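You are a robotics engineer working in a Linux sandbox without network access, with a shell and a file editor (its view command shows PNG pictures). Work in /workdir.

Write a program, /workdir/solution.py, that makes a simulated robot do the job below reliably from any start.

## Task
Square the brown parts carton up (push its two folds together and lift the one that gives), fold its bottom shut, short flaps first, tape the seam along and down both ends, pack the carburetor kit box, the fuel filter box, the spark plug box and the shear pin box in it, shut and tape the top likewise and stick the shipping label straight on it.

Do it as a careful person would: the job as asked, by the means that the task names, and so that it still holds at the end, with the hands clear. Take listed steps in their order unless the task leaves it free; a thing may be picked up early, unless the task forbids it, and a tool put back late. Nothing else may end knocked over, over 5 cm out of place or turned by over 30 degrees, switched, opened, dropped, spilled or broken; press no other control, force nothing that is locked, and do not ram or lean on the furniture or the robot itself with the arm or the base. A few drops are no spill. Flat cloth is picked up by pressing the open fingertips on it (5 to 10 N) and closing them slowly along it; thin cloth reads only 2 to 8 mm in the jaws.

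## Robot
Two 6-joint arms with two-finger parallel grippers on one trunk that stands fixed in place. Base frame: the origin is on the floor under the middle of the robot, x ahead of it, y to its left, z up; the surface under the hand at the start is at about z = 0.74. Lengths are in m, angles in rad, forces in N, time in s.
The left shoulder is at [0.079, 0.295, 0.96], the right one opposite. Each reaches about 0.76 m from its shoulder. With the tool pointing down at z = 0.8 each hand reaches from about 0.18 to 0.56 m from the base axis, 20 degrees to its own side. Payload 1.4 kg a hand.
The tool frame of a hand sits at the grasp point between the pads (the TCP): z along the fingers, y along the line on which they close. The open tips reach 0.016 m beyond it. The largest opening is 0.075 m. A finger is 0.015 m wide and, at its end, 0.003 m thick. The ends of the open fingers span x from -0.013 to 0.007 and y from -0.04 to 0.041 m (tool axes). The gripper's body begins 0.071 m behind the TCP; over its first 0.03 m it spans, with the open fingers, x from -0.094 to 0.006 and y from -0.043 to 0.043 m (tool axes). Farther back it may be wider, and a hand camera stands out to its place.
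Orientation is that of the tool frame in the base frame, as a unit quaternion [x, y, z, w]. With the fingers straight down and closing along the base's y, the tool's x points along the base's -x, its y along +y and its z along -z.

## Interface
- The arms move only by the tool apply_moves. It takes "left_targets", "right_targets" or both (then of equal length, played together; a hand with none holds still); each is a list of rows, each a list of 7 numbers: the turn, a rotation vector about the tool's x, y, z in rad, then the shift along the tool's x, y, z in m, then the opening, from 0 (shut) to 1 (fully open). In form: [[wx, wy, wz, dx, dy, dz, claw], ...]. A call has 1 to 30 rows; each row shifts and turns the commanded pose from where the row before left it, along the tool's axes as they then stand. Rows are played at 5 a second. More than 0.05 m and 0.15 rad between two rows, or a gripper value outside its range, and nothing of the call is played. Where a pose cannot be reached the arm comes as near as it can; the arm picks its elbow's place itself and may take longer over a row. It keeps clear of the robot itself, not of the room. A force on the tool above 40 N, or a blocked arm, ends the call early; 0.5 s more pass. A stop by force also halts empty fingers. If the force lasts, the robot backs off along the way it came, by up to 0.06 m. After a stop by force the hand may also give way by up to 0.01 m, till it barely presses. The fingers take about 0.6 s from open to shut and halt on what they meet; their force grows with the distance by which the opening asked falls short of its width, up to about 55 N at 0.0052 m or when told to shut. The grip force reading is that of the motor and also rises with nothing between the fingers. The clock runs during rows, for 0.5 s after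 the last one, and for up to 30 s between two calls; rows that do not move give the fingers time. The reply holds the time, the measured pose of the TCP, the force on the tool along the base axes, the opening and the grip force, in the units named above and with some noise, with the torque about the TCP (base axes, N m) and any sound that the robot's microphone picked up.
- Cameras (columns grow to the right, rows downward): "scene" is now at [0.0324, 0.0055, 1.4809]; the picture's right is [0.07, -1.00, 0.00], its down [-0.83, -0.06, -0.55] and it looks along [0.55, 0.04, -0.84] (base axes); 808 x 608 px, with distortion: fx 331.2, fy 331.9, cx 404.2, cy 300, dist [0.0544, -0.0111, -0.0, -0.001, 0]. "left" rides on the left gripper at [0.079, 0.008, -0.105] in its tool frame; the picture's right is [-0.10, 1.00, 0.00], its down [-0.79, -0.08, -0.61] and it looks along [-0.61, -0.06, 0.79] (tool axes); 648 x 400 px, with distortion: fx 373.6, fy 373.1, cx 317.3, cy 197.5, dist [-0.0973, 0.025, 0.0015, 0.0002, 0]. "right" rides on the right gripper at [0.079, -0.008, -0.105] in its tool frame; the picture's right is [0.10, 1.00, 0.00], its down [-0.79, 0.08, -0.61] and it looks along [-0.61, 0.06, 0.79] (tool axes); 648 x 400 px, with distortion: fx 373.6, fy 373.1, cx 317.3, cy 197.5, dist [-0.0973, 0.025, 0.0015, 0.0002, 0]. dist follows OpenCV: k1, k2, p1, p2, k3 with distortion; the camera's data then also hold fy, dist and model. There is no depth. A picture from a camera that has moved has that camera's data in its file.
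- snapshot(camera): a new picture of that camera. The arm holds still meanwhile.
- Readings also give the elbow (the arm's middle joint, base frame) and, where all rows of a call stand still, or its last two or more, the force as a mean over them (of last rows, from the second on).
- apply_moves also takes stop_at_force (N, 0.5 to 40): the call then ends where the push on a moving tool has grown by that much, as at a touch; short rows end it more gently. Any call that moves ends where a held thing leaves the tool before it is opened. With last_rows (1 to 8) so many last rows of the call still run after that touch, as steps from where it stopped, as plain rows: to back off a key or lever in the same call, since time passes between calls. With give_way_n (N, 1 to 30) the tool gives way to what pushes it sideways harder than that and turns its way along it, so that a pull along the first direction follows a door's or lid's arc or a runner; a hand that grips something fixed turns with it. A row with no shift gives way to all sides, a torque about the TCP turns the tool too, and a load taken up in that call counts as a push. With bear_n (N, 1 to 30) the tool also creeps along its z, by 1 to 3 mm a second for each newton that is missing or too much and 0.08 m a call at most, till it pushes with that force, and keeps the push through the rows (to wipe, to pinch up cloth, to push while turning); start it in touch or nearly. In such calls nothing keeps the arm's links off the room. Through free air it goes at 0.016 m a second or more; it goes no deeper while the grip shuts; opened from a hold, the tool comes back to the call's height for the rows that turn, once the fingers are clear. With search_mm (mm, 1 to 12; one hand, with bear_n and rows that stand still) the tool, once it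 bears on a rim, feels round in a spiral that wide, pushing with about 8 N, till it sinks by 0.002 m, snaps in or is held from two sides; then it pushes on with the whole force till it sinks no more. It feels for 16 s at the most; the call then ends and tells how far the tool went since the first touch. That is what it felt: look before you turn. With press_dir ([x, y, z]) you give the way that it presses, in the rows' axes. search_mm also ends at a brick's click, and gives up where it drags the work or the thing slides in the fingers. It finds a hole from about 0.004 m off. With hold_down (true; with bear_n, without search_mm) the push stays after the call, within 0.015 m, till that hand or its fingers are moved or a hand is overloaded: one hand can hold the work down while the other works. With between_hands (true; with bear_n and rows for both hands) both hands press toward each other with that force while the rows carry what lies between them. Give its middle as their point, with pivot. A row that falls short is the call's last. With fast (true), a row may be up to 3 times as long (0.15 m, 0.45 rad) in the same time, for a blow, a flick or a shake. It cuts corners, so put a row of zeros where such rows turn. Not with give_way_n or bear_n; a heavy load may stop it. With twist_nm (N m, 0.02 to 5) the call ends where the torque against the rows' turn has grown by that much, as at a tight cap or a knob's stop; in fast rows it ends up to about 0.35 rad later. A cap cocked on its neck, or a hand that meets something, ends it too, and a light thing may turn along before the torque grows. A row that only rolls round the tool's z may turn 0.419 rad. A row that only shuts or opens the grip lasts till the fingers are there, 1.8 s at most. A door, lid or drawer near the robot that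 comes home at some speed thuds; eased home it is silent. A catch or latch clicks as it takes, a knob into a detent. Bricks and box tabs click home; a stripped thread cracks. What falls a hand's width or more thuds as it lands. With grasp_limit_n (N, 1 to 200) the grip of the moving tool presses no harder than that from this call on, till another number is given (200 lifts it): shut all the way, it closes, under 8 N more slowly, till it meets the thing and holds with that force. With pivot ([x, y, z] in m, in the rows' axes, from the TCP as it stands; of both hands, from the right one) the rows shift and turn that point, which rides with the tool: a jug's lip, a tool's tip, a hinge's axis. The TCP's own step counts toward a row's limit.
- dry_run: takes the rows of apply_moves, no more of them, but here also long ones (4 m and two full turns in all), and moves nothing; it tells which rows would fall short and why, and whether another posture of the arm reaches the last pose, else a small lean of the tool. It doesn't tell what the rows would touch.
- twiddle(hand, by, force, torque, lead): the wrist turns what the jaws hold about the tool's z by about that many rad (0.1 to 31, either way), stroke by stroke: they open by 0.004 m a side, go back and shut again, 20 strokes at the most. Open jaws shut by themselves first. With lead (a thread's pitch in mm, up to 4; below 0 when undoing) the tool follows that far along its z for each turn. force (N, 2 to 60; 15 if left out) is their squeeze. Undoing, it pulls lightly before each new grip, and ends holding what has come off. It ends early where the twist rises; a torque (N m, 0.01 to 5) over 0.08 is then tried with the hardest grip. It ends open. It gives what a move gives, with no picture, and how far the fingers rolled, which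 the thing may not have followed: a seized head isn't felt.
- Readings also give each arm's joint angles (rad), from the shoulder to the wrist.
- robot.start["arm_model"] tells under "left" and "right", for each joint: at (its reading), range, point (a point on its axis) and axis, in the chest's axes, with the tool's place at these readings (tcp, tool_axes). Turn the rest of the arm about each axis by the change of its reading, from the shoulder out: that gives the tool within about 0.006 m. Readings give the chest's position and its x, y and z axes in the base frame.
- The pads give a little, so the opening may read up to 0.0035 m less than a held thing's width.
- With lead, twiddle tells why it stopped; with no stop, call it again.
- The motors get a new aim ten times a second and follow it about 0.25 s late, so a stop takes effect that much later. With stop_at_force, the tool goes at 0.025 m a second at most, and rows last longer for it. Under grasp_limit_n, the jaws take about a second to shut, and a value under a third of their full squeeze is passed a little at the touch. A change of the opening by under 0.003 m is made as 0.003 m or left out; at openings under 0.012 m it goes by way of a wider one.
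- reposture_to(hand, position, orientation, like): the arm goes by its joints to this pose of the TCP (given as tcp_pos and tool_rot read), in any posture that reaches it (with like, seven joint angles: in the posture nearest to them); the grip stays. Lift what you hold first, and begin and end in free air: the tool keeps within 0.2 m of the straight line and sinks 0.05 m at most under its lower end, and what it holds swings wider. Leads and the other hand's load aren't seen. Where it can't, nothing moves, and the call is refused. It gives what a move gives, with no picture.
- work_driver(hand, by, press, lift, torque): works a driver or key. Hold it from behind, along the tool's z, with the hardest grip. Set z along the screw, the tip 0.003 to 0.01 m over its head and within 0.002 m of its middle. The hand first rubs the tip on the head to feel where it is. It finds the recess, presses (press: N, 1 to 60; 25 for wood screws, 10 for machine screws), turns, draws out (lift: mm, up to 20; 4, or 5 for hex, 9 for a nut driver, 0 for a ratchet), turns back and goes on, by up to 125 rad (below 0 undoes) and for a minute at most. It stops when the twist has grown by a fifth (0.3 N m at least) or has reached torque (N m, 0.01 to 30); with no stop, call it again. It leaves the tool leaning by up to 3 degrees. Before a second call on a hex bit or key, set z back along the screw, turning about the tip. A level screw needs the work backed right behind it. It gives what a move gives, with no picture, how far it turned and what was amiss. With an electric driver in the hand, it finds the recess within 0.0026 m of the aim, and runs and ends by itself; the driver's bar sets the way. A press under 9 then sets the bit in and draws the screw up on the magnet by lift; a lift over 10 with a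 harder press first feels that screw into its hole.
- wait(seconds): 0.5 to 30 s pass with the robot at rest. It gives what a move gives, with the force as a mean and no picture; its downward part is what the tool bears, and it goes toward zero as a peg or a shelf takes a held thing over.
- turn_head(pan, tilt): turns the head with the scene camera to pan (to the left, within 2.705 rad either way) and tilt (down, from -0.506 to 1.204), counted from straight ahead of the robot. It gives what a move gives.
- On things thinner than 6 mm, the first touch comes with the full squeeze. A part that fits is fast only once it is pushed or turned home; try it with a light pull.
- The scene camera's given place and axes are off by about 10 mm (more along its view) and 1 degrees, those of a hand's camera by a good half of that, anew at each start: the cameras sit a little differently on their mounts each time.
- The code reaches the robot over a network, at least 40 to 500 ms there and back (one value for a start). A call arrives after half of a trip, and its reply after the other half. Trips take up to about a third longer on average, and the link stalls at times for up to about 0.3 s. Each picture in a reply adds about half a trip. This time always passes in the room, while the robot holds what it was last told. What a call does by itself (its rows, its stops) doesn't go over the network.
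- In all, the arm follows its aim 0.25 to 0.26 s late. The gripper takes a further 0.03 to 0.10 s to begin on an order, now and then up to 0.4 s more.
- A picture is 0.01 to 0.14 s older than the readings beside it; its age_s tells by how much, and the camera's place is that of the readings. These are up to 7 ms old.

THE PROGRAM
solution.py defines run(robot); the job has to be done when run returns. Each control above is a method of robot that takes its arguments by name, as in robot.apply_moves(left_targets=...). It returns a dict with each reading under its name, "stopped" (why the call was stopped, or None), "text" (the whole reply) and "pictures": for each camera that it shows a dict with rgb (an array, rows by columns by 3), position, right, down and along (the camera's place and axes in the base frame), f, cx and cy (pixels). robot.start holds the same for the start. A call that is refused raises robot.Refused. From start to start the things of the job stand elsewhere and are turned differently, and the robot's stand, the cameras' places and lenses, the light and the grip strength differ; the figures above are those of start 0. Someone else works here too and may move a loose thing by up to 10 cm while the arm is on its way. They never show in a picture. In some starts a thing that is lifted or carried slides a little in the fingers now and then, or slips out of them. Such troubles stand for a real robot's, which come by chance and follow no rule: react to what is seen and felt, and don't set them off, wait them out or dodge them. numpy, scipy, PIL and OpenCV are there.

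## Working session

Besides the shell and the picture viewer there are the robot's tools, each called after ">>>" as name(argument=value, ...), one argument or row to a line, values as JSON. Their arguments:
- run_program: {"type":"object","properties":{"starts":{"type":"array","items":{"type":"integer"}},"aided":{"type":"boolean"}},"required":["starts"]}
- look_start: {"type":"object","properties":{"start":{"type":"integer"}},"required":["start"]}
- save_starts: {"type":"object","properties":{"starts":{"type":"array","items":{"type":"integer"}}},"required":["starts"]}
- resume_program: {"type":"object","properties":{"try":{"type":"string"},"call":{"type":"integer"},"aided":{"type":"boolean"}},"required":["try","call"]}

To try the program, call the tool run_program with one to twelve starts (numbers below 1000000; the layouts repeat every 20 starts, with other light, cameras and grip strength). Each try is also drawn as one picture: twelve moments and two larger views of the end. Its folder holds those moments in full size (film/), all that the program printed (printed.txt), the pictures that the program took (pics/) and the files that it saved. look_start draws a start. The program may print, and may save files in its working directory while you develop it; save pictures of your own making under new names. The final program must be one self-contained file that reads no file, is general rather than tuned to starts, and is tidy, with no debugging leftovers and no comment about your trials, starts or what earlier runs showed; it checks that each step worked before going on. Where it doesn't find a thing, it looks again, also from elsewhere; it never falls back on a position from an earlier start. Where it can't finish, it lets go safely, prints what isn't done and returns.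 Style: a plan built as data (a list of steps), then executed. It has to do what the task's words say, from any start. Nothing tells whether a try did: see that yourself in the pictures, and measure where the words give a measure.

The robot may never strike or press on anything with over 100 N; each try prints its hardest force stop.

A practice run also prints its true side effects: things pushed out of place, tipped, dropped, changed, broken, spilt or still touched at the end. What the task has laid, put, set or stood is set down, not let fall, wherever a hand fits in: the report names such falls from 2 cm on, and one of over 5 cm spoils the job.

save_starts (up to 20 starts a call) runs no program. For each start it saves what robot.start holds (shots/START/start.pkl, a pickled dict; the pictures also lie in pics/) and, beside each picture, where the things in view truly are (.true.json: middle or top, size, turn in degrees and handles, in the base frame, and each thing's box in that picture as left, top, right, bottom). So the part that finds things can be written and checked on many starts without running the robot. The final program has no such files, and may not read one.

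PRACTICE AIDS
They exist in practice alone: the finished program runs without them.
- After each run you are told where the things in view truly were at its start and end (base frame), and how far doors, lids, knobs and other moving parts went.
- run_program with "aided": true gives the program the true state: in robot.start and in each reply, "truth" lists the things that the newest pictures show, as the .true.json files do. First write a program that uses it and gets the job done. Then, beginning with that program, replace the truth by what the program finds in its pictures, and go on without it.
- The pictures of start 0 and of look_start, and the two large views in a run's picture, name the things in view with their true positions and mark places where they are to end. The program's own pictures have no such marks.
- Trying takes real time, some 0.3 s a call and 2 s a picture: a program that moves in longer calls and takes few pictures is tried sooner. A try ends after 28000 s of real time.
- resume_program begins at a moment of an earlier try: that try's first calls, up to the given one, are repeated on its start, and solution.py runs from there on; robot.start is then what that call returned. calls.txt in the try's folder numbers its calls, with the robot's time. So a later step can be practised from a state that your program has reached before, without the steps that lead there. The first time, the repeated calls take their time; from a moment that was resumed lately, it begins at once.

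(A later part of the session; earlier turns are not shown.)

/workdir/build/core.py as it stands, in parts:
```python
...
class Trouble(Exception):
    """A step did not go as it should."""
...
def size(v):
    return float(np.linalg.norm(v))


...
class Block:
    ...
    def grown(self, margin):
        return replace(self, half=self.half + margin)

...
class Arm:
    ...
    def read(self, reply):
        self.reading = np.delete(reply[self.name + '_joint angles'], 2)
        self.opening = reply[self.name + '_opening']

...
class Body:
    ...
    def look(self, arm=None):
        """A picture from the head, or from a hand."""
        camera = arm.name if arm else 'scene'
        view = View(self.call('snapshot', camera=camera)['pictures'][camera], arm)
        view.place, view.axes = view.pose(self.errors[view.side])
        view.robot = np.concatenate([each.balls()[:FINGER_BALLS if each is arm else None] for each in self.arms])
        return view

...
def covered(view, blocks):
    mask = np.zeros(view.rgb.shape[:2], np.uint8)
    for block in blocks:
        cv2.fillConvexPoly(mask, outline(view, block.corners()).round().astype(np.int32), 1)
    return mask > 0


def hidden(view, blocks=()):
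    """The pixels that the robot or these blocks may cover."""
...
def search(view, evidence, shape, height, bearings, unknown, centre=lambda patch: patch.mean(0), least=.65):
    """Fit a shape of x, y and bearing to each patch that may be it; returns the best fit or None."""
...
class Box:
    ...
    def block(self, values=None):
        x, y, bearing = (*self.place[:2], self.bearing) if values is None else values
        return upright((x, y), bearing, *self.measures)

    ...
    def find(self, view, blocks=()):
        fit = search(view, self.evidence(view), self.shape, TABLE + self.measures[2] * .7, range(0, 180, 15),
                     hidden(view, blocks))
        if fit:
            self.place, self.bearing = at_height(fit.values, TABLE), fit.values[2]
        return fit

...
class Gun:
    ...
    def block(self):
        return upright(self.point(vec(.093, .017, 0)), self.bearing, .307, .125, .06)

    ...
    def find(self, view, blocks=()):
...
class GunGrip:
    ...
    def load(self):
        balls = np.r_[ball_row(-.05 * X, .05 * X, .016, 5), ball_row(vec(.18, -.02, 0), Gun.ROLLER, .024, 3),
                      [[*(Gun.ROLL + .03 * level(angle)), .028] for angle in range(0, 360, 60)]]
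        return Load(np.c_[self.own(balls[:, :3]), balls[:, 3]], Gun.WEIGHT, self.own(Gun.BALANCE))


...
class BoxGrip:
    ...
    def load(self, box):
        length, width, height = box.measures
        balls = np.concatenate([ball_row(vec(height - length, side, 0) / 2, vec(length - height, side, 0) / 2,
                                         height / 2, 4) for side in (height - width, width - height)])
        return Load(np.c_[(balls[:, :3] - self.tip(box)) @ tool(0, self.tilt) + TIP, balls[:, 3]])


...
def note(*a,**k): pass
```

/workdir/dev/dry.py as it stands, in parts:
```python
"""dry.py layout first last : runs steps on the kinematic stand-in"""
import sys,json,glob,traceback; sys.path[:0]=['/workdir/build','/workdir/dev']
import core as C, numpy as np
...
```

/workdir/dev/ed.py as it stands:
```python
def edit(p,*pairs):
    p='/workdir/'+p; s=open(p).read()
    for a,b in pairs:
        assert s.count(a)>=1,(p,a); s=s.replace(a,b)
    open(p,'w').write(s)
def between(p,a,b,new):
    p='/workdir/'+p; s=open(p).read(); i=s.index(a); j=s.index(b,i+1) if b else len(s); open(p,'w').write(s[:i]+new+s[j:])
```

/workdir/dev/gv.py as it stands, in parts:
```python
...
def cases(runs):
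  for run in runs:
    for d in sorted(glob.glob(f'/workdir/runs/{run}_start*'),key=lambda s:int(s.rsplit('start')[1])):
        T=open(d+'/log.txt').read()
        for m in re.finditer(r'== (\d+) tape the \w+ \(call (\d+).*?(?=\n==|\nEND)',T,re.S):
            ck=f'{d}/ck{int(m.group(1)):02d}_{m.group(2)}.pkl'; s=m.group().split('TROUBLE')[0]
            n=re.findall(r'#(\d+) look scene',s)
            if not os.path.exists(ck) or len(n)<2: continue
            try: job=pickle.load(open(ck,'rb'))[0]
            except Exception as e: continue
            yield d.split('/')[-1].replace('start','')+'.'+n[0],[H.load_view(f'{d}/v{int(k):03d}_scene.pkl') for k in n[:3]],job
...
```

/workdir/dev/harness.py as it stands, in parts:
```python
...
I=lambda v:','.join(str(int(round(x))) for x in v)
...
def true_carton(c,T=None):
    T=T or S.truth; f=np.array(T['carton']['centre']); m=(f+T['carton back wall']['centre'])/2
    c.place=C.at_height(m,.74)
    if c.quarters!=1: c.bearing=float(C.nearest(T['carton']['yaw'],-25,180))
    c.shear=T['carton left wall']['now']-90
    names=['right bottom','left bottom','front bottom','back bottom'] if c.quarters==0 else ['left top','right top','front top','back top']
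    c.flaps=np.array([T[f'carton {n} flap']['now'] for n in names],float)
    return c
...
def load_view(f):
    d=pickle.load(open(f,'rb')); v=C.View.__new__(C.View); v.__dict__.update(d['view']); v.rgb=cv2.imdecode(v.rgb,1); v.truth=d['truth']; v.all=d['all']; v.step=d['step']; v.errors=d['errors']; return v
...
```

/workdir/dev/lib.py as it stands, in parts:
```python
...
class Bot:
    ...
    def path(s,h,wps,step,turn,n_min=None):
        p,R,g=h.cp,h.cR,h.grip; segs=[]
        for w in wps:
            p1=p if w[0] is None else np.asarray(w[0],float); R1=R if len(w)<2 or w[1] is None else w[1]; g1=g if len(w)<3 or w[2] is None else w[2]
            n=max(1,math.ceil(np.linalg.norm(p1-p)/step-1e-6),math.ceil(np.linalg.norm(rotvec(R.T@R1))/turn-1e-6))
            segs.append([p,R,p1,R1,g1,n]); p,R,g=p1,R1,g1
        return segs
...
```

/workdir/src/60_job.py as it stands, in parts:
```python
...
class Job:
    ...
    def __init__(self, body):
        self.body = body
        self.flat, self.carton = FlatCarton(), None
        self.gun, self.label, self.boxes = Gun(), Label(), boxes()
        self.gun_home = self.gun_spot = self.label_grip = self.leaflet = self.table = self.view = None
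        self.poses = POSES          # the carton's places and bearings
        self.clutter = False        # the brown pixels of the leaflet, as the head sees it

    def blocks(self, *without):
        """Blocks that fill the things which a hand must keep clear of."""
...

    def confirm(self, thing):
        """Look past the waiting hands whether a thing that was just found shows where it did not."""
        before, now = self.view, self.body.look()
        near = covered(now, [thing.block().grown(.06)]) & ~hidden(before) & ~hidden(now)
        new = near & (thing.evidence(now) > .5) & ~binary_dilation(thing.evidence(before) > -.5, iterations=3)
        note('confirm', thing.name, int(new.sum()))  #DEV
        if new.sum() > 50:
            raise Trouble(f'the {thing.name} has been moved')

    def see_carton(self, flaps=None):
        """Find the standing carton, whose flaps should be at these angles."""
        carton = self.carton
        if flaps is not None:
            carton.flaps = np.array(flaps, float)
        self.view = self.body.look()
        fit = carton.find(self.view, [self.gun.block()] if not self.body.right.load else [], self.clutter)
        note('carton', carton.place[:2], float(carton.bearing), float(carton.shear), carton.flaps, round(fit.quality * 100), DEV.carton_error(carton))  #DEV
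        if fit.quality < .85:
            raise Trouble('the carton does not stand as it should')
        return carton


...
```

View /workdir/pics/a.png

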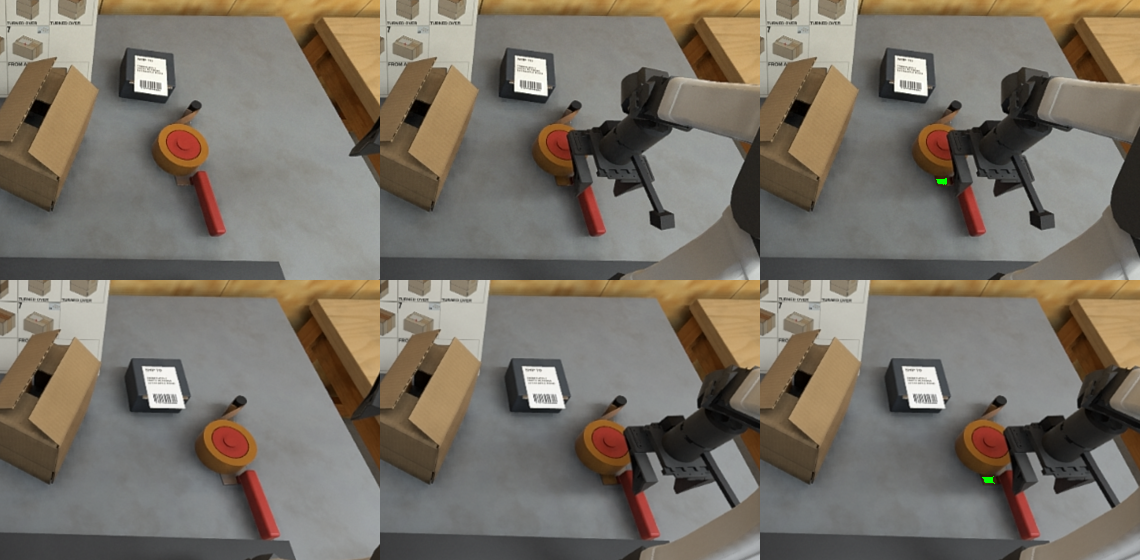

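```bash
cd /workdir; dev/py <<'EOF'
from ed import *
between('src/60_job.py','    def confirm(self, thing):','    def see_carton','''    def confirm(self, thing):
        """Look past the waiting hands whether a thing that was just found still shows where it did."""
        views = self.view, self.body.look()
        near = covered(views[1], [thing.block().grown(.06)]) & ~hidden(views[0]) & ~hidden(views[1])
        before, now = map(thing.evidence, views)
        changed = sum((near & (a > .5) & ~binary_dilation(b > -.5, iterations=3)).sum()
                      for a, b in ((before, now), (now, before)))
        note('confirm', thing.name, int(changed))  #DEV
        if changed > 150 and size(thing.place - self.doubted) > .005:
            self.doubted = thing.place
            raise Trouble(f'the {thing.name} has been moved')

''')
edit('src/60_job.py',("""        self.clutter = False        # the brown pixels of the leaflet, as the head sees it
""","""        self.clutter = False        # the brown pixels of the leaflet, as the head sees it
        self.doubted = NOTHING      # where a thing seemed to have been moved; found there again, it was not
"""))
EOF
awk '/^== 5/{c=1} /^== 7/{exit} c' runs/100_start33/log.txt | cut -c1-175 | head -100
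```

```text
== 5 stand it bottom up (call 146, t 242)
#147 R 373,-118,989 e-5,-2,-2 o3   | C[391,-29,882]y156t79 bbf-46 lw90
#148 look scene | C[391,-29,882]y156t79 bbf-46 lw90
#149 R 376,-114,962 e-1,1,9 o3   | C[402,-15,869]y156t90 bbf-36 lw90
#150 R 387,-92,972 e0,5,15 o3   | C[401,-17,869]y156t90 bbf-7 lw90
#151 look scene | C[401,-17,869]y156t90 bbf-7 lw90
#152 R 387,-93,973 e0,-1,0 o3   | C[401,-17,869]y156t90 bbf-8 lw90
#153 R 386,-93,973 e0,0,0 o60   | C[401,-17,869]y156t90 bbf-24 lw90
#154 R 382,-120,1028 e2,1,-4 o60   | C[401,-17,869]y156t90 bbf-24 lw90
#155 R 261,-501,1031 e1,-1,1 o75   | C[432,53,869]y156t90 bbf-24
#156 look scene | C[432,53,869]y156t90 bbf-24
    carton [396,-12] -23.1 -2.1 [-0.8,7.7,2.8,-23.7] 99 (err [-5,5] 1 true 0,0,0,-24)
#157 wait   | C[432,53,869]y156t90 bbf-24
== 6 fold the short bottom flaps (call 157, t 258)
#158 look scene | C[432,53,869]y156t90 bbf-24
    carton [398,-12] -23.3 -1.5 [-0.2,9.0,4.2,-24.5] 99 (err [-3,5] 1 true 0,0,0,-24)
#159 L 260,47,1027 e0,-1,0 o75   | C[401,-17,869]y156t90 bbf-24
#160 R 533,-75,1032 e-1,-3,4 o0   | C[401,-17,869]y156t90 bbf-24 lw90
#161 L 263,45,974 e-2,0,1 o75 R 528,-71,971 e-1,-2,0 o0   | C[401,-17,869]y156t90 bbf-24 lw90
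#162 look scene | C[401,-17,869]y156t90 bbf-24 lw90
#163 L 294,31,975 e-10,4,-3 o75 R 506,-59,979 e14,-7,4 o0   | C[390,-14,869]y157t90 bbf-24 lbf4 lw90 rbf8
    felt [-3.1,-8.7] [58,62] ((4 0) (4 0)) [0,0,0]
#164 L 302,29,970 e-23,13,-6 o75 R 489,-55,962 e20,-10,-9 o0   | C[393,-12,869]y159t90 bbf-24 lbf10 lw88 rbf16
    felt [5.9,10.2] [53,45] ((4 -6) (4 -7)) [0,0,0]
#165 L 307,26,967 e-23,11,-4 o75 R 487,-50,962 e31,-12,-4 o0   | C[393,-11,869]y160t90 bbf-24 lbf14 lw86 rbf22
    felt [12.6,15.3] [51,46] ((4 -7) (4 3)) [0,0,0]
#166 L 309,25,964 e-25,11,-4 o75 R 481,-46,962 e31,-11,-4 o0   | C[388,-8,869]y161t90 bbf-24 lbf15 lw86 rbf30
    felt [15.3,22.7] [48,48] ((4 -6) (4 13)) [0,0,0]
#167 L 315,21,964 e-26,11,-5 o75 R 475,-43,963 e32,-10,-2 o0   | C[383,-6,869]y161t90 bbf-24 lbf17 lw84 rbf40
    felt [23.4,29.3] [50,52] ((5 -1) (4 20)) [0,0,0]
#168 L 324,15,956 e-19,5,-7 o75 R 468,-38,962 e31,-7,3 o0   | C[377,-2,869]y162t90 bbf-24 lbf18 lw83 rbf54
    felt [39.6,37.5] [49,56] ((5 1) (4 23)) [0,0,0]
#169 L 331,12,950 e-13,1,-2 o75 R 463,-36,961 e29,-6,7 o0   | C[373,-1,869]y162t90 bbf-24 lbf18 lw82 rbf62
    felt [49.8,42.3] [50,59] ((5 4) (4 23)) [0,0,0]
#170 look scene | C[373,-1,869]y162t90 bbf-24 lbf18 lw82 rbf62
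    felt [49.8,42.3] [50,59] ((5 4) (5 23)) [0,0,0]
#171 L 336,14,939 e-9,1,5 o75 R 454,-37,956 e27,-5,14 o0   | C[365,4,869]y160t90 bbf-30 lbf17 lw81 rbf75
    felt [63.2,51.1] [47,61] ((5 6) (5 19)) [0,0,0]
#172 L 337,15,937 e-7,-1,19 o75 R 457,-40,943 e28,-6,14 o0   | C[365,4,869]y159t90 bbf-31 lbf14 lw81 rbf76
    felt [65.0,60.1] [47,50] ((5 10) (5 13)) [0,0,0]
#173 L 346,31,929 e0,13,14 o75 R 451,-47,925 e23,-12,6 o0   | C[365,16,869]y150t90 bbf-31 lbf10 lw85 rbf81
    felt [76.0,81.4] [46,46] ((6 15) (5 18)) [0,0,0]
#174 L 347,24,913 e4,3,12 o75 R 440,-39,904 e10,-2,9 o0   | C[347,24,869]y150t90 bbf-31 lbf6 lw87 rbf73
    felt [95.5,103.1] [48,61] ((6 22) (5 25)) [0,0,0]
#175 L 333,28,884 e5,-1,9 o75 R 446,-48,866 e-1,-2,-4 o0   | C[324,44,869]y157t90 bbf-31 lbf6 lw87 rbf55
    felt [134.0,136.0] [48,72] ((6 25) (5 19)) [0,0,0]
#176 L 291,49,849 e-1,1,1 o75 R 488,-59,860 e-1,-2,-3 o0   | C[316,48,869]y157t90 bbf-31 lw87 rbf44
    felt [191.1,172.9] [70,58] ((6 25) (5 2)) [0,0,0]
#177 wait   | C[316,48,869]y157t90 bbf-31 lw87 rbf44
#178 look scene | C[316,48,869]y157t90 bbf-31 lbf6 lw87 rbf44
#179 L 311,26,1022 e0,0,-5 o75 R 483,-47,1026 e-1,1,-2 o0   | C[316,48,869]y157t90 bbf-31 lbf6 lw87 rbf44
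#180 L 259,501,1030 e-1,0,1 o75   | C[316,48,869]y157t90 bbf-31 lbf6 lw87 rbf44
#181 R 263,-499,1030 e3,0,1 o75   | C[348,117,869]y157t90 rbf44
#182 look scene | C[348,117,869]y157t90 rbf44
    carton [312,51] -22.4 -3.3 [34.4,13.5,4.2,-31.7] 98 (err [-3,4] 1 true 44,6,0,-31)
  print: Trying to fold the short bottom flaps: the far flap is not creased.
TROUBLE 6 Trouble('the far flap is not creased')
  @ fold_short_flaps:1688 < carry_out:2604
#183 look scene | C[348,117,869]y157t90 rbf44
#184 L 258,500,1110 e-1,-1,0 o75   | C[348,117,869]y157t90
#185 R 263,-500,1109 e0,0,-1 o75   | C[348,117,869]y157t90
#186 L 259,501,1031 e-1,1,1 o75   | C[348,117,869]y157t90 rbf44
#187 R 261,-500,1031 e1,0,1 o75   | C[348,117,869]y157t90 rbf44
#188 wait   | C[348,117,869]y157t90 rbf44
== 6 fold the short bottom flaps (call 188, t 307)
#189 look scene | C[348,117,869]y157t90 rbf44
    carton [312,52] -22.3 -3.5 [33.9,12.9,4.2,-32.6] 98 (err [-3,4] 1 true 44,6,0,-31)
#190 L 173,108,1030 e-1,-1,2 o75   | C[316,48,869]y157t90 bbf-31 lbf6 rbf44
#191 R 447,-9,1028 e-3,-4,0 o0   | C[316,48,869]y157t90 bbf-31 lbf6 lw87 rbf44
#192 L 177,106,977 e-2,-1,4 o75 R 446,-3,979 e0,0,6 o0   | C[316,48,869]y157t90 bbf-31 lbf6 lw87 rbf44
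#193 look scene | C[316,48,869]y157t90 bbf-31 lbf6 lw87 rbf44
#194 L 214,91,976 e-3,3,-1 o75 R 410,9,969 e5,-3,-4 o0   | C[311,49,869]y157t90 bbf-31 lbf6 lw87 rbf44
    felt [2.9,3.0] [58,51] ((4 0) (4 0)) [0,0,0]
#195 L 239,79,973 e-5,4,-2 o75 R 384,20,969 e12,-3,-1 o0   | C[288,61,869]y157t90 bbf-31 lbf9 lw91 rbf46
    felt [29.0,30.3] [63,59] ((4 -6) (4 4)) [0,0,0]
#196 L 246,78,956 e-2,-2,5 o75 R 382,23,954 e25,-1,8 o0   | C[285,64,869]y158t90 bbf-31 lbf14 lw93 rbf61
    felt [44.3,43.3] [54,50] ((4 -17) (4 0)) [0,0,0]
#197 look scene | C[285,64,869]y158t90 bbf-31 lbf14 lw93 rbf62
    felt [44.3,43.3] [54,50] ((5 -17) (5 0)) [0,0,0]
#198 L 250,77,943 e2,-7,10 o75 R 380,25,951 e33,-1,16 o0   | C[284,65,869]y158t90 bbf-31 fbf-2 lbf16 lw93 rbf74
    felt [59.5,47.3] [49,49] ((5 -19) (5 5)) [0,0,0]
#199 L 251,78,928 e5,-9,12 o75 R 382,27,943 e41,1,14 o0   | C[284,68,869]y160t90 bbf-31 lbf15 lw92 rbf86
    felt [76.6,53.9] [44,43] ((5 -16) (6 11)) [0,0,0]
#200 L 251,78,920 e4,-10,13 o75 R 382,28,942 e46,0,16 o0   | C[284,69,869]y160t90 bbf-31 lbf15 lw92 rbf92
    felt [86.5,55.7] [42,42] ((5 -8) (6 23)) [0,0,0]
#201 L 252,79,918 e3,-7,11 o75 R 383,31,938 e50,4,17 o0   | C[283,73,869]y162t90 bbf-31 lbf14 lw92 rbf94
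    felt [89.9,60.8] [43,41] ((5 2) (7 25)) [0,0,0]
#202 L 252,78,916 e1,-7,11 o75 R 384,30,934 e50,4,19 o0   | C[283,73,869]y162t90 bbf-31 lbf13 lw92 rbf96
    felt [92.9,64.3] [43,38] ((5 11) (7 25)) [0,0,0]
#203 L 258,74,912 e4,-9,10 o75 R 385,29,921 e52,6,15 o0   | C[282,78,869]y164t90 bbf-31 lbf7 lw92 rbf96
    felt [96.1,84.4] [50,33] ((5 20) (8 25)) [0,0,0]
#204 L 257,73,901 e9,-13,16 o75 R 384,28,917 e37,10,34 o0   | C[281,78,869]y164t90 bbf-31 lbf8 lw92 rbf105
    felt [109.1,91.2] [52,34] ((5 22) (8 25)) [0,0,0]
#205 L 254,74,891 e14,-17,16 o75 R 384,28,917 e33,13,41 o0   | C[281,78,869]y164t90 bbf-31 btf-2 lbf9 lw93 rbf113
    felt [119.6,91.6] [53,33] ((5 22) (8 25)) [0,0,0]
#206 L 253,75,889 e15,-19,17 o75 R 383,22,913 e32,10,41 o0   | C[281,78,869]y164t90 bbf-31 btf-2 lbf10 lw93 rbf114
    felt [122.5,98.4] [53,33] ((5 20) (9 25)) [0,0,0]
#207 L 251,76,883 e18,-20,16 o75 R 383,23,912 e25,13,47 o0   | C[282,79,869]y164t90 bbf-31 btf-3 ftf2 lbf11 lw93 rbf119
    felt [128.8,99.7] [55,33] ((5 19) (9 25)) [0,0,0]
#208 L 247,82,879 e18,-16,13 o75 R 382,19,902 e21,14,42 o0   | C[279,88,869]y168t90 bbf-32 btf-4 ftf3 lbf9 lw92 rbf123
```

```bash
cd /workdir; awk '/^== 6/{c++} /^== 7/{exit} c==3' runs/100_start33/log.txt | grep "^#" | cut -c1-150 | awk 'NR<22 || NR%4==0' | sed 's/ e[-0-9,]* o[0-9]*//g'; cat > /tmp/sj.py <<'EOF'
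import sys,glob,re; sys.path.insert(0,'/workdir/dev')
import harness as H, numpy as np, cv2, pickle
C=H.C
for d in sorted(glob.glob('/workdir/runs/09[7]_*')+glob.glob('/workdir/runs/100_*')):
    log=open(d+'/log.txt').read().split('\n'); step=''; looks=[]; secs=[]
    for i,l in enumerate(log):
        if l.startswith('== '):
            step=l; looks=[]
            if 'short' in l: secs.append((l,looks))
        m=re.match(r'#(\d+) look scene',l)
        if m: looks.append(int(m.group(1)))
    out=[]
    for l,looks in secs:
        if len(looks)<4: continue
        k=int(l.split()[1]); call=int(re.search(r'call (\d+)',l).group(1))
        job=pickle.load(open(f'{d}/ck{k:02d}_{call}.pkl','rb'))[0]; c=job.carton
        i=[i for i,n in enumerate(looks) if re.search(rf'#{n} look scene[^\n]*\n    felt','\n'.join(log))][0]
        v0,v=[H.load_view(f'{d}/v{n:03d}_scene.pkl') for n in (looks[i-2],looks[i])]
        c.find(v0,[job.gun.block()],job.clutter)
        s=C.replace(c,flaps=np.r_[45,45,c.flaps[2:]]); f=s.find(v,[job.gun.block()],job.clutter); t=H.true_carton(C.replace(c),v.all); t0=H.true_carton(C.replace(c),v0.all)
        out.append(f"shift {(s.place-c.place)@c.along*1e3:.0f} (true {(t.place-t0.place)@c.along*1e3:.0f}) flaps {H.I(s.flaps[:2])} ({H.I(t.flaps[:2])}) sh {t.shear:.0f} q{f.quality*100:.0f}")
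    print(d[-7:],' | '.join(out))
EOF
python3 /tmp/sj.py
```

```text
#222 look scene | C[296,166,869]y169t90 rbf85
#223 L 129,122,1030   | C[281,90,869]y169t90 bbf-32 lbf6 rbf85
#224 R 423,65,1029   | C[281,90,869]y169t90 bbf-32 lbf6 lw90 rbf85
#225 L 134,122,975 R 419,70,976   | C[281,90,869]y169t90 bbf-32 lbf6 lw90 rbf85
#226 look scene | C[281,90,869]y169t90 bbf-32 lbf6 lw90 rbf85
#227 L 171,115,974 R 384,76,969   | C[278,92,870]y170t90 bbf-32 lbf7 lw91 rbf85
#228 L 198,106,974 R 367,86,979   | C[272,97,874]y172t91 bbf-32 lbf15 lw92 rbf85
#229 L 206,108,957 R 366,87,974   | C[272,99,874]y173t90 bbf-32 lbf19 lw92 rbf85
#230 L 206,112,950 R 361,88,970   | C[272,99,874]y173t90 bbf-32 lbf27 lw92 rbf85
#231 L 206,112,950 R 356,86,962   | C[273,97,872]y173t90 bbf-32 lbf38 lw92 rbf85
#232 L 207,111,950 R 353,86,958   | C[272,98,871]y173t90 bbf-32 lbf42 lw92 rbf85
#233 L 210,109,951 R 352,85,958   | C[272,98,871]y173t90 bbf-32 lbf43 lw92 rbf85
#234 L 209,109,951 R 342,82,952   | C[268,106,869]y178t90 bbf-32 lbf52 lw92 rbf85
#235 look scene | C[268,106,869]y178t90 bbf-32 lbf52 lw92 rbf85
#236 L 214,111,934 R 337,82,939   | C[268,106,869]y178t90 bbf-32 lbf67 lw92 rbf85
#237 L 214,112,916 R 333,82,926   | C[268,106,869]y178t90 bbf-32 lbf83 lw92 rbf99
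#238 L 213,111,899 R 331,81,911   | C[268,106,869]y178t90 bbf-32 lbf101 lw92 rbf120
#239 L 204,112,884 R 336,80,898   | C[268,106,869]y178t90 bbf-32 lbf116 lw92 rbf139
#240 L 199,110,878 R 342,80,887   | C[268,106,869]y178t90 bbf-32 lbf134 lw92 rbf147
#241 L 199,109,877 R 350,75,876   | C[268,106,869]y178t90 bbf-32 lbf148 lw92 rbf147
#242 wait   | C[268,106,869]y178t90 bbf-32 lbf149 lw92 rbf147
#245 L 257,500,1034   | C[269,106,869]y178t90 bbf-32 lbf88 lw92 rbf89
start10 shift -5 (true -5) flaps 45,45 (54,43) sh -1 q98 | shift 11 (true 11) flaps 48,48 (38,62) sh -2 q94
start12 shift -8 (true -5) flaps 42,45 (50,39) sh -4 q94 | shift -0 (true -3) flaps 46,60 (40,56) sh -2 q89
start15 shift 1 (true 3) flaps 43,49 (51,46) sh -3 q96
start19 shift -6 (true -5) flaps 44,46 (49,42) sh -5 q93 | shift 1 (true -1) flaps 46,46 (43,58) sh -2 q92
_start3 shift -4 (true -1) flaps 42,51 (45,49) sh -2 q96 | shift 7 (true 6) flaps 46,46 (36,61) sh -2 q94
_start4 shift -5 (true -0) flaps 42,50 (47,48) sh -2 q96 | shift 2 (true 2) flaps 48,56 (38,57) sh -2 q92
_start6 
_start8 shift 7 (true 6) flaps 43,56 (47,52) sh -4 q98 | shift 13 (true 11) flaps 42,46 (37,62) sh -3 q94
start20 shift -3 (true -2) flaps 50,49 (51,46) sh -2 q97 | shift 2 (true 4) flaps 50,56 (42,57) sh -2 q92
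start21 shift -1 (true 2) flaps 46,47 (50,44) sh -2 q97 | shift 3 (true 3) flaps 45,53 (41,56) sh -2 q94
start22 shift 0 (true 2) flaps 40,52 (48,49) sh -4 q96 | shift 3 (true 2) flaps 47,58 (42,58) sh -2 q91
start25 shift -6 (true -5) flaps 45,47 (52,43) sh -2 q97 | shift 5 (true 4) flaps 46,49 (36,55) sh -3 q93
start27 shift -3 (true 1) flaps 43,46 (44,47) sh 1 q97 | shift -1 (true -0) flaps 45,52 (46,54) sh -3 q93
start29 shift -6 (true -4) flaps 42,44 (44,41) sh -4 q93 | shift -2 (true -2) flaps 0,48 (41,49) sh -2 q84
start31 shift -2 (true -1) flaps 44,54 (47,50) sh -1 q95
start33 shift -33 (true -33) flaps 45,46 (62,18) sh -8 q91 | shift -37 (true -35) flaps 49,18 (62,14) sh 3 q89 | shift -24 (true -15) flaps 46,52 (85,52) sh 2 q88 | shift -2 (true -3) flaps 45,53 (42,56) sh -0 q86
start34 shift -13 (true -13) flaps 43,42 (55,36) sh -2 q99 | shift 0 (true 0) flaps 45,50 (43,54) sh -2 q92
start36 shift 1 (true 2) flaps 46,49 (48,46) sh -3 q98
start37 shift -2 (true 0) flaps 40,49 (46,48) sh -4 q97 | shift 5 (true 3) flaps 47,46 (40,61) sh -2 q94
start38 shift 2 (true 2) flaps 38,56 (43,55) sh -2 q96 | shift 6 (true 4) flaps 46,45 (38,61) sh -2 q91
```

```bash
cd /workdir; ls; ls runs | tail -20; wc -l src/*.py; cat src/64_flaps.py
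```

```text
__pycache__
build
dev
keep
pics
runs
shots
solution.py
src
start0
097_start19
097_start3
097_start4
097_start6
097_start8
098_start6
099_start30
099_start35
100_start20
100_start21
100_start22
100_start25
100_start27
100_start29
100_start31
100_start33
100_start34
100_start36
100_start37
100_start38
   152 src/10_geometry.py
   205 src/20_arm.py
   180 src/30_camera.py
   182 src/40_body.py
   462 src/50_things.py
   138 src/60_job.py
   241 src/62_square.py
   193 src/64_flaps.py
   286 src/66_tape.py
    88 src/68_turn.py
   224 src/70_pack.py
   168 src/72_label.py
   109 src/90_plan.py
  2628 total
# ---------------------------------------------------------------------------------------------
# Folding the flaps
# ---------------------------------------------------------------------------------------------

@dataclass
class Fold:
    """A fingertip that turns a flap about its crease."""
    arm: Arm
    crease: np.ndarray
    inward: np.ndarray
    turns: dict             # the hand's bearing, tilt and roll at some angles of the flap
    grip: float
    radius: float = .055
    force: float = 4
    outward: float = 0
    at: np.ndarray = field(default_factory=TIP.copy)

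    def ray(self, angle):
        return Z * cos(angle) + self.inward * sin(angle)

    def felt(self):
        """The fingertip's angle about the crease, and its distance from it."""
        offset = self.arm.point(self.at) - self.crease
        return nearest(atan(offset @ self.inward, offset[2]), 60), math.hypot(offset @ self.inward, offset[2])

    def goal(self, angle, push=NOTHING):
        return Goal(self.crease + self.radius * self.ray(angle), tool_along(angle, self.turns), self.grip, push, self.at)

    def beside(self, inward, up, angle):
        return Goal(self.crease + self.inward * inward + Z * up, tool_along(angle, self.turns), self.grip, at=self.at)


def turn_flaps(body, folds, goal, steady=None, wiggle=NOTHING, enough=180, lead=14, most=10, tries=16):
    """Turn flaps in step, each with no more force than it needs, and tell if they got to their goals.

    With one flap alone, the other hand stays at the goal `steady` and takes up the level force.
    Beyond the angle `enough`, or somewhat before it under a hard push, a flap that meets something
    counts as there.
    """
    goal, before, trim = np.full(len(folds), goal, float), None, NOTHING
    for _ in range(tries):
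        angles, radii = np.array([fold.felt() for fold in folds]).T
        note('felt', angles, radii, [(fold.force, round(fold.outward * 10)) for fold in folds], trim)  #DEV
        stuck = np.zeros(len(folds), bool) if before is None else (
            (angles - before[0] < .3 * (before[1] - before[0])) & (before[1] - before[0] > 5))
        home = angles > enough - 6 * np.array([max(0, fold.force - 5) for fold in folds])
        goal = np.where(stuck & home, angles, goal)
        if (angles > goal - 3).all():
            return True
        stuck &= ~home
        targets = np.minimum(np.minimum(angles, angles.min() + lead) + lead, goal + 2)
        sways = (1, -.7, 0) if stuck.any() and angles.max() > 50 else (0,)
        goals = {}
        for k, fold in enumerate(folds):
            fold.force = min(most, fold.force + stuck[k])
            fold.outward = float(np.clip(fold.outward + 100 * (fold.radius - radii[k]), -2.5, 2.5))
            between = (angles[k] + targets[k]) / 2
            push = fold.force * fold.ray(between + 90) + fold.outward * fold.ray(between)
            goals[fold.arm] = [fold.goal(targets[k], push + wiggle * sway * fold.arm.side) for sway in sways]
        if steady:
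            other = body.other(fold.arm)
            trim = (trim + 120 * at_height(steady.place - other.point(steady.at), 0)).clip(-4, 4)
            goals[other] = [replace(steady, push=steady.push + trim - at_height(push, 0))]
        before = angles, targets
        body.move(goals, step=.012)
    return False


def short_folds(body, carton):
    bearing = carton.bearing
    return (Fold(body.left, carton.point(-.109, 0, -.008), carton.along,
                 {-45: (bearing, 42, 0), 0: (bearing, 24, 0), 25: (bearing, 25, 0), 60: (bearing, 35, 0),
                  100: (bearing, 42, 0), 145: (bearing, 30, 0)}, 1, .052),
            Fold(body.right, carton.point(.109, 0, -.008), -carton.along,
                 {-45: (77, 52, 30), 0: (89, 52, 30), 45: (89, 48, 35), 90: (109, 41, 24), 145: (97, 28, 6)}, 0))


def spread_long_flaps(job):
    """Bend the long flaps a little outward; leaning in, they stand in the way of the short ones."""
    body, carton = job.body, job.see_carton()
    folds = [Fold(arm, carton.point(-.02, arm.side * .077, -.004), arm.side * carton.across, {0: turn}, 0, .06, 3)
             for arm, turn in zip(body.arms, ((-94, 25, -42), (carton.bearing + 110, 25, 110)))]
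    ways = {fold.arm: [fold.beside(-.03, .11, 0), fold.beside(-.035, .055, 0), fold.goal(-12)] for fold in folds}
    approach(job, ways)
    turn_flaps(body, folds, 25, lead=10, most=6, tries=6)
    body.wait(2)
    body.look()  #DEV
    body.move({arm: way[::-1] for arm, way in ways.items()}, step=.02)
    job.park()


def crease_far_flap(body, near, far):
    """Make the far flap as soft as the spread near one; else the carton slides when both are pushed."""
    backing = near.beside(0, .004, -20)
    body.move({near.arm: [backing], far.arm: [far.goal(0, 2 * far.inward)]}, step=.012)
    turn_flaps(body, [far], 55, backing, most=7, tries=8)
    body.move({near.arm: [backing, near.beside(-.02, .02, -20), near.goal(-20)], far.arm: [far.goal(0)]}, step=.012)
    far.force, far.outward = near.force, near.outward


def fold_short_flaps(job, bends):
    """Bend the near and the far flap well past shut, so that they spring back to about level."""
    body, carton = job.body, keep_in_place(job) if job.carton.quarters else job.see_carton()
    if carton.flaps[2:].max() > 35:
        return
    folds = short_folds(body, carton)
    edges = [(fold, Carton.FLAP * sin(angle), Carton.FLAP * cos(angle) - .02, angle)
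             for fold, angle in zip(folds, np.minimum(carton.flaps, 0))]
    for fold, inward, _, _ in edges:
        job.travel(fold.arm, fold.beside(inward - .04, .11, -45))
    body.move({fold.arm: [fold.beside(inward - .035, up, angle)] for fold, inward, up, angle in edges})
    body.look()  #DEV
    body.move({fold.arm: [replace(fold.beside(inward - .005, up, angle), push=2 * fold.inward)]
               for fold, inward, up, angle in edges}, step=.012)
    if carton.quarters:
        crease_far_flap(body, *folds)
    if not turn_flaps(body, folds, 45, most=7, tries=9):
        body.move({fold.arm: [fold.beside(-.03, .055, 0), fold.beside(-.04, .11, -45)] for fold in folds}, step=.02)
        job.park()
        spread_long_flaps(job)
        raise Trouble('the short flaps catch on the long ones')
    body.look()  #DEV
    for fold in folds:
        fold.force = 5
    turn_flaps(body, folds, bends, wiggle=carton.across * 3, enough=min(bends) - 12)
    body.wait(5)
    body.look()  #DEV
    body.move({fold.arm: [fold.beside(.045, .01, 90), fold.beside(.035, .05, 60), fold.beside(.015, .11, 60)]
               for fold in folds}, step=.02)
    job.park()
    if job.see_carton([90, 90, *carton.flaps[2:]]).flaps[1] < 55:
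        raise Trouble('the far flap is not creased')


def long_folds(body, carton):
    along = -.07 if carton.quarters else -.02
    return (Fold(body.left, carton.point(along, .079, -.004), -carton.across,
                 {0: (-94, 52, -7), 90: (-94, 44, -42)}, 0, .058, 6, 1),
            Fold(body.right, carton.point(along, -.079, -.004), carton.across,
                 {angle: (carton.bearing + 90, tilt, 90) for angle, tilt in ((0, 55), (45, 46), (90, 40))}, 0, .054, 5))


def way_in(fold, flap):
    """A fingertip's way to the outside of a long flap that stands at this angle."""
    splay = min(flap, 0)
    return [fold.beside(.07 * sin(splay) - .035, .12, 0), fold.beside(.05 * sin(splay) - .03, .047, 0), fold.goal(splay)]


def approach(job, ways):
    """Bring the hands in together along {arm: [over, near, there]}."""
    for arm, way in ways.items():
        job.travel(arm, way[0])
    for k, step in ((1, .03), (2, .012)):
        job.body.move({arm: [way[k]] for arm, way in ways.items()}, step=step)


def steadying(carton, left):
    """The left hand's way in to where it backs up the carton while the right long flap is folded.

    On the packed carton it stands astride the left flap, so that its inner finger holds down the
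    near flap, which the boxes keep from being bent far enough to lie level by itself.
    """
    if carton.quarters:
        astride = Goal(carton.point(-.075, .075, -.012), tool(carton.bearing, 45), .6)
        return [astride.shifted(Z * .12), astride, astride.shifted(carton.across * -.018)]
    return [left.beside(-.035, .12, 0), left.beside(-.025, .032, 0), left.beside(0, .032, 0)]


def fold_long_flaps(job):
    """Press the long flaps shut, one after the other, until they are creased."""
    body, carton = job.body, job.see_carton()
    folds = left, right = long_folds(body, carton)
    over, near, steady = way = steadying(carton, left)
    approach(job, {left.arm: way, right.arm: way_in(right, carton.flaps[3])})
    if not turn_flaps(body, [right], 35, steady, most=9, tries=9):
        raise Trouble('the long flap catches on the short ones')
    turn_flaps(body, [right], 87, steady)
    body.look()  #DEV
    body.move({left.arm: [near], right.arm: [right.goal(90, -8 * Z)]}, step=.012)
    pin, way = Goal(right.arm.point(), tool(carton.bearing + 90, 25, 90), 0, -9 * Z), way_in(left, carton.flaps[2])
    body.go(left.arm, *([over, *way[:2]] if carton.quarters else way[1:2]))
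    body.move({left.arm: way[2:], right.arm: [pin]}, step=.012)
    body.look()  #DEV
    turn_flaps(body, [left], 87, pin)
    body.move({left.arm: [left.goal(90, -8 * Z)], right.arm: [pin]}, step=.012)
    body.wait(10)
    body.look()  #DEV
    body.move({fold.arm: [fold.goal(60), fold.goal(30), fold.beside(.01, .11, 30)] for fold in folds}, step=.02)
    job.park()
    if job.see_carton([90, 90, 53, 53]).flaps[2:].min() < 30:
        raise Trouble('a long flap is not creased')
```

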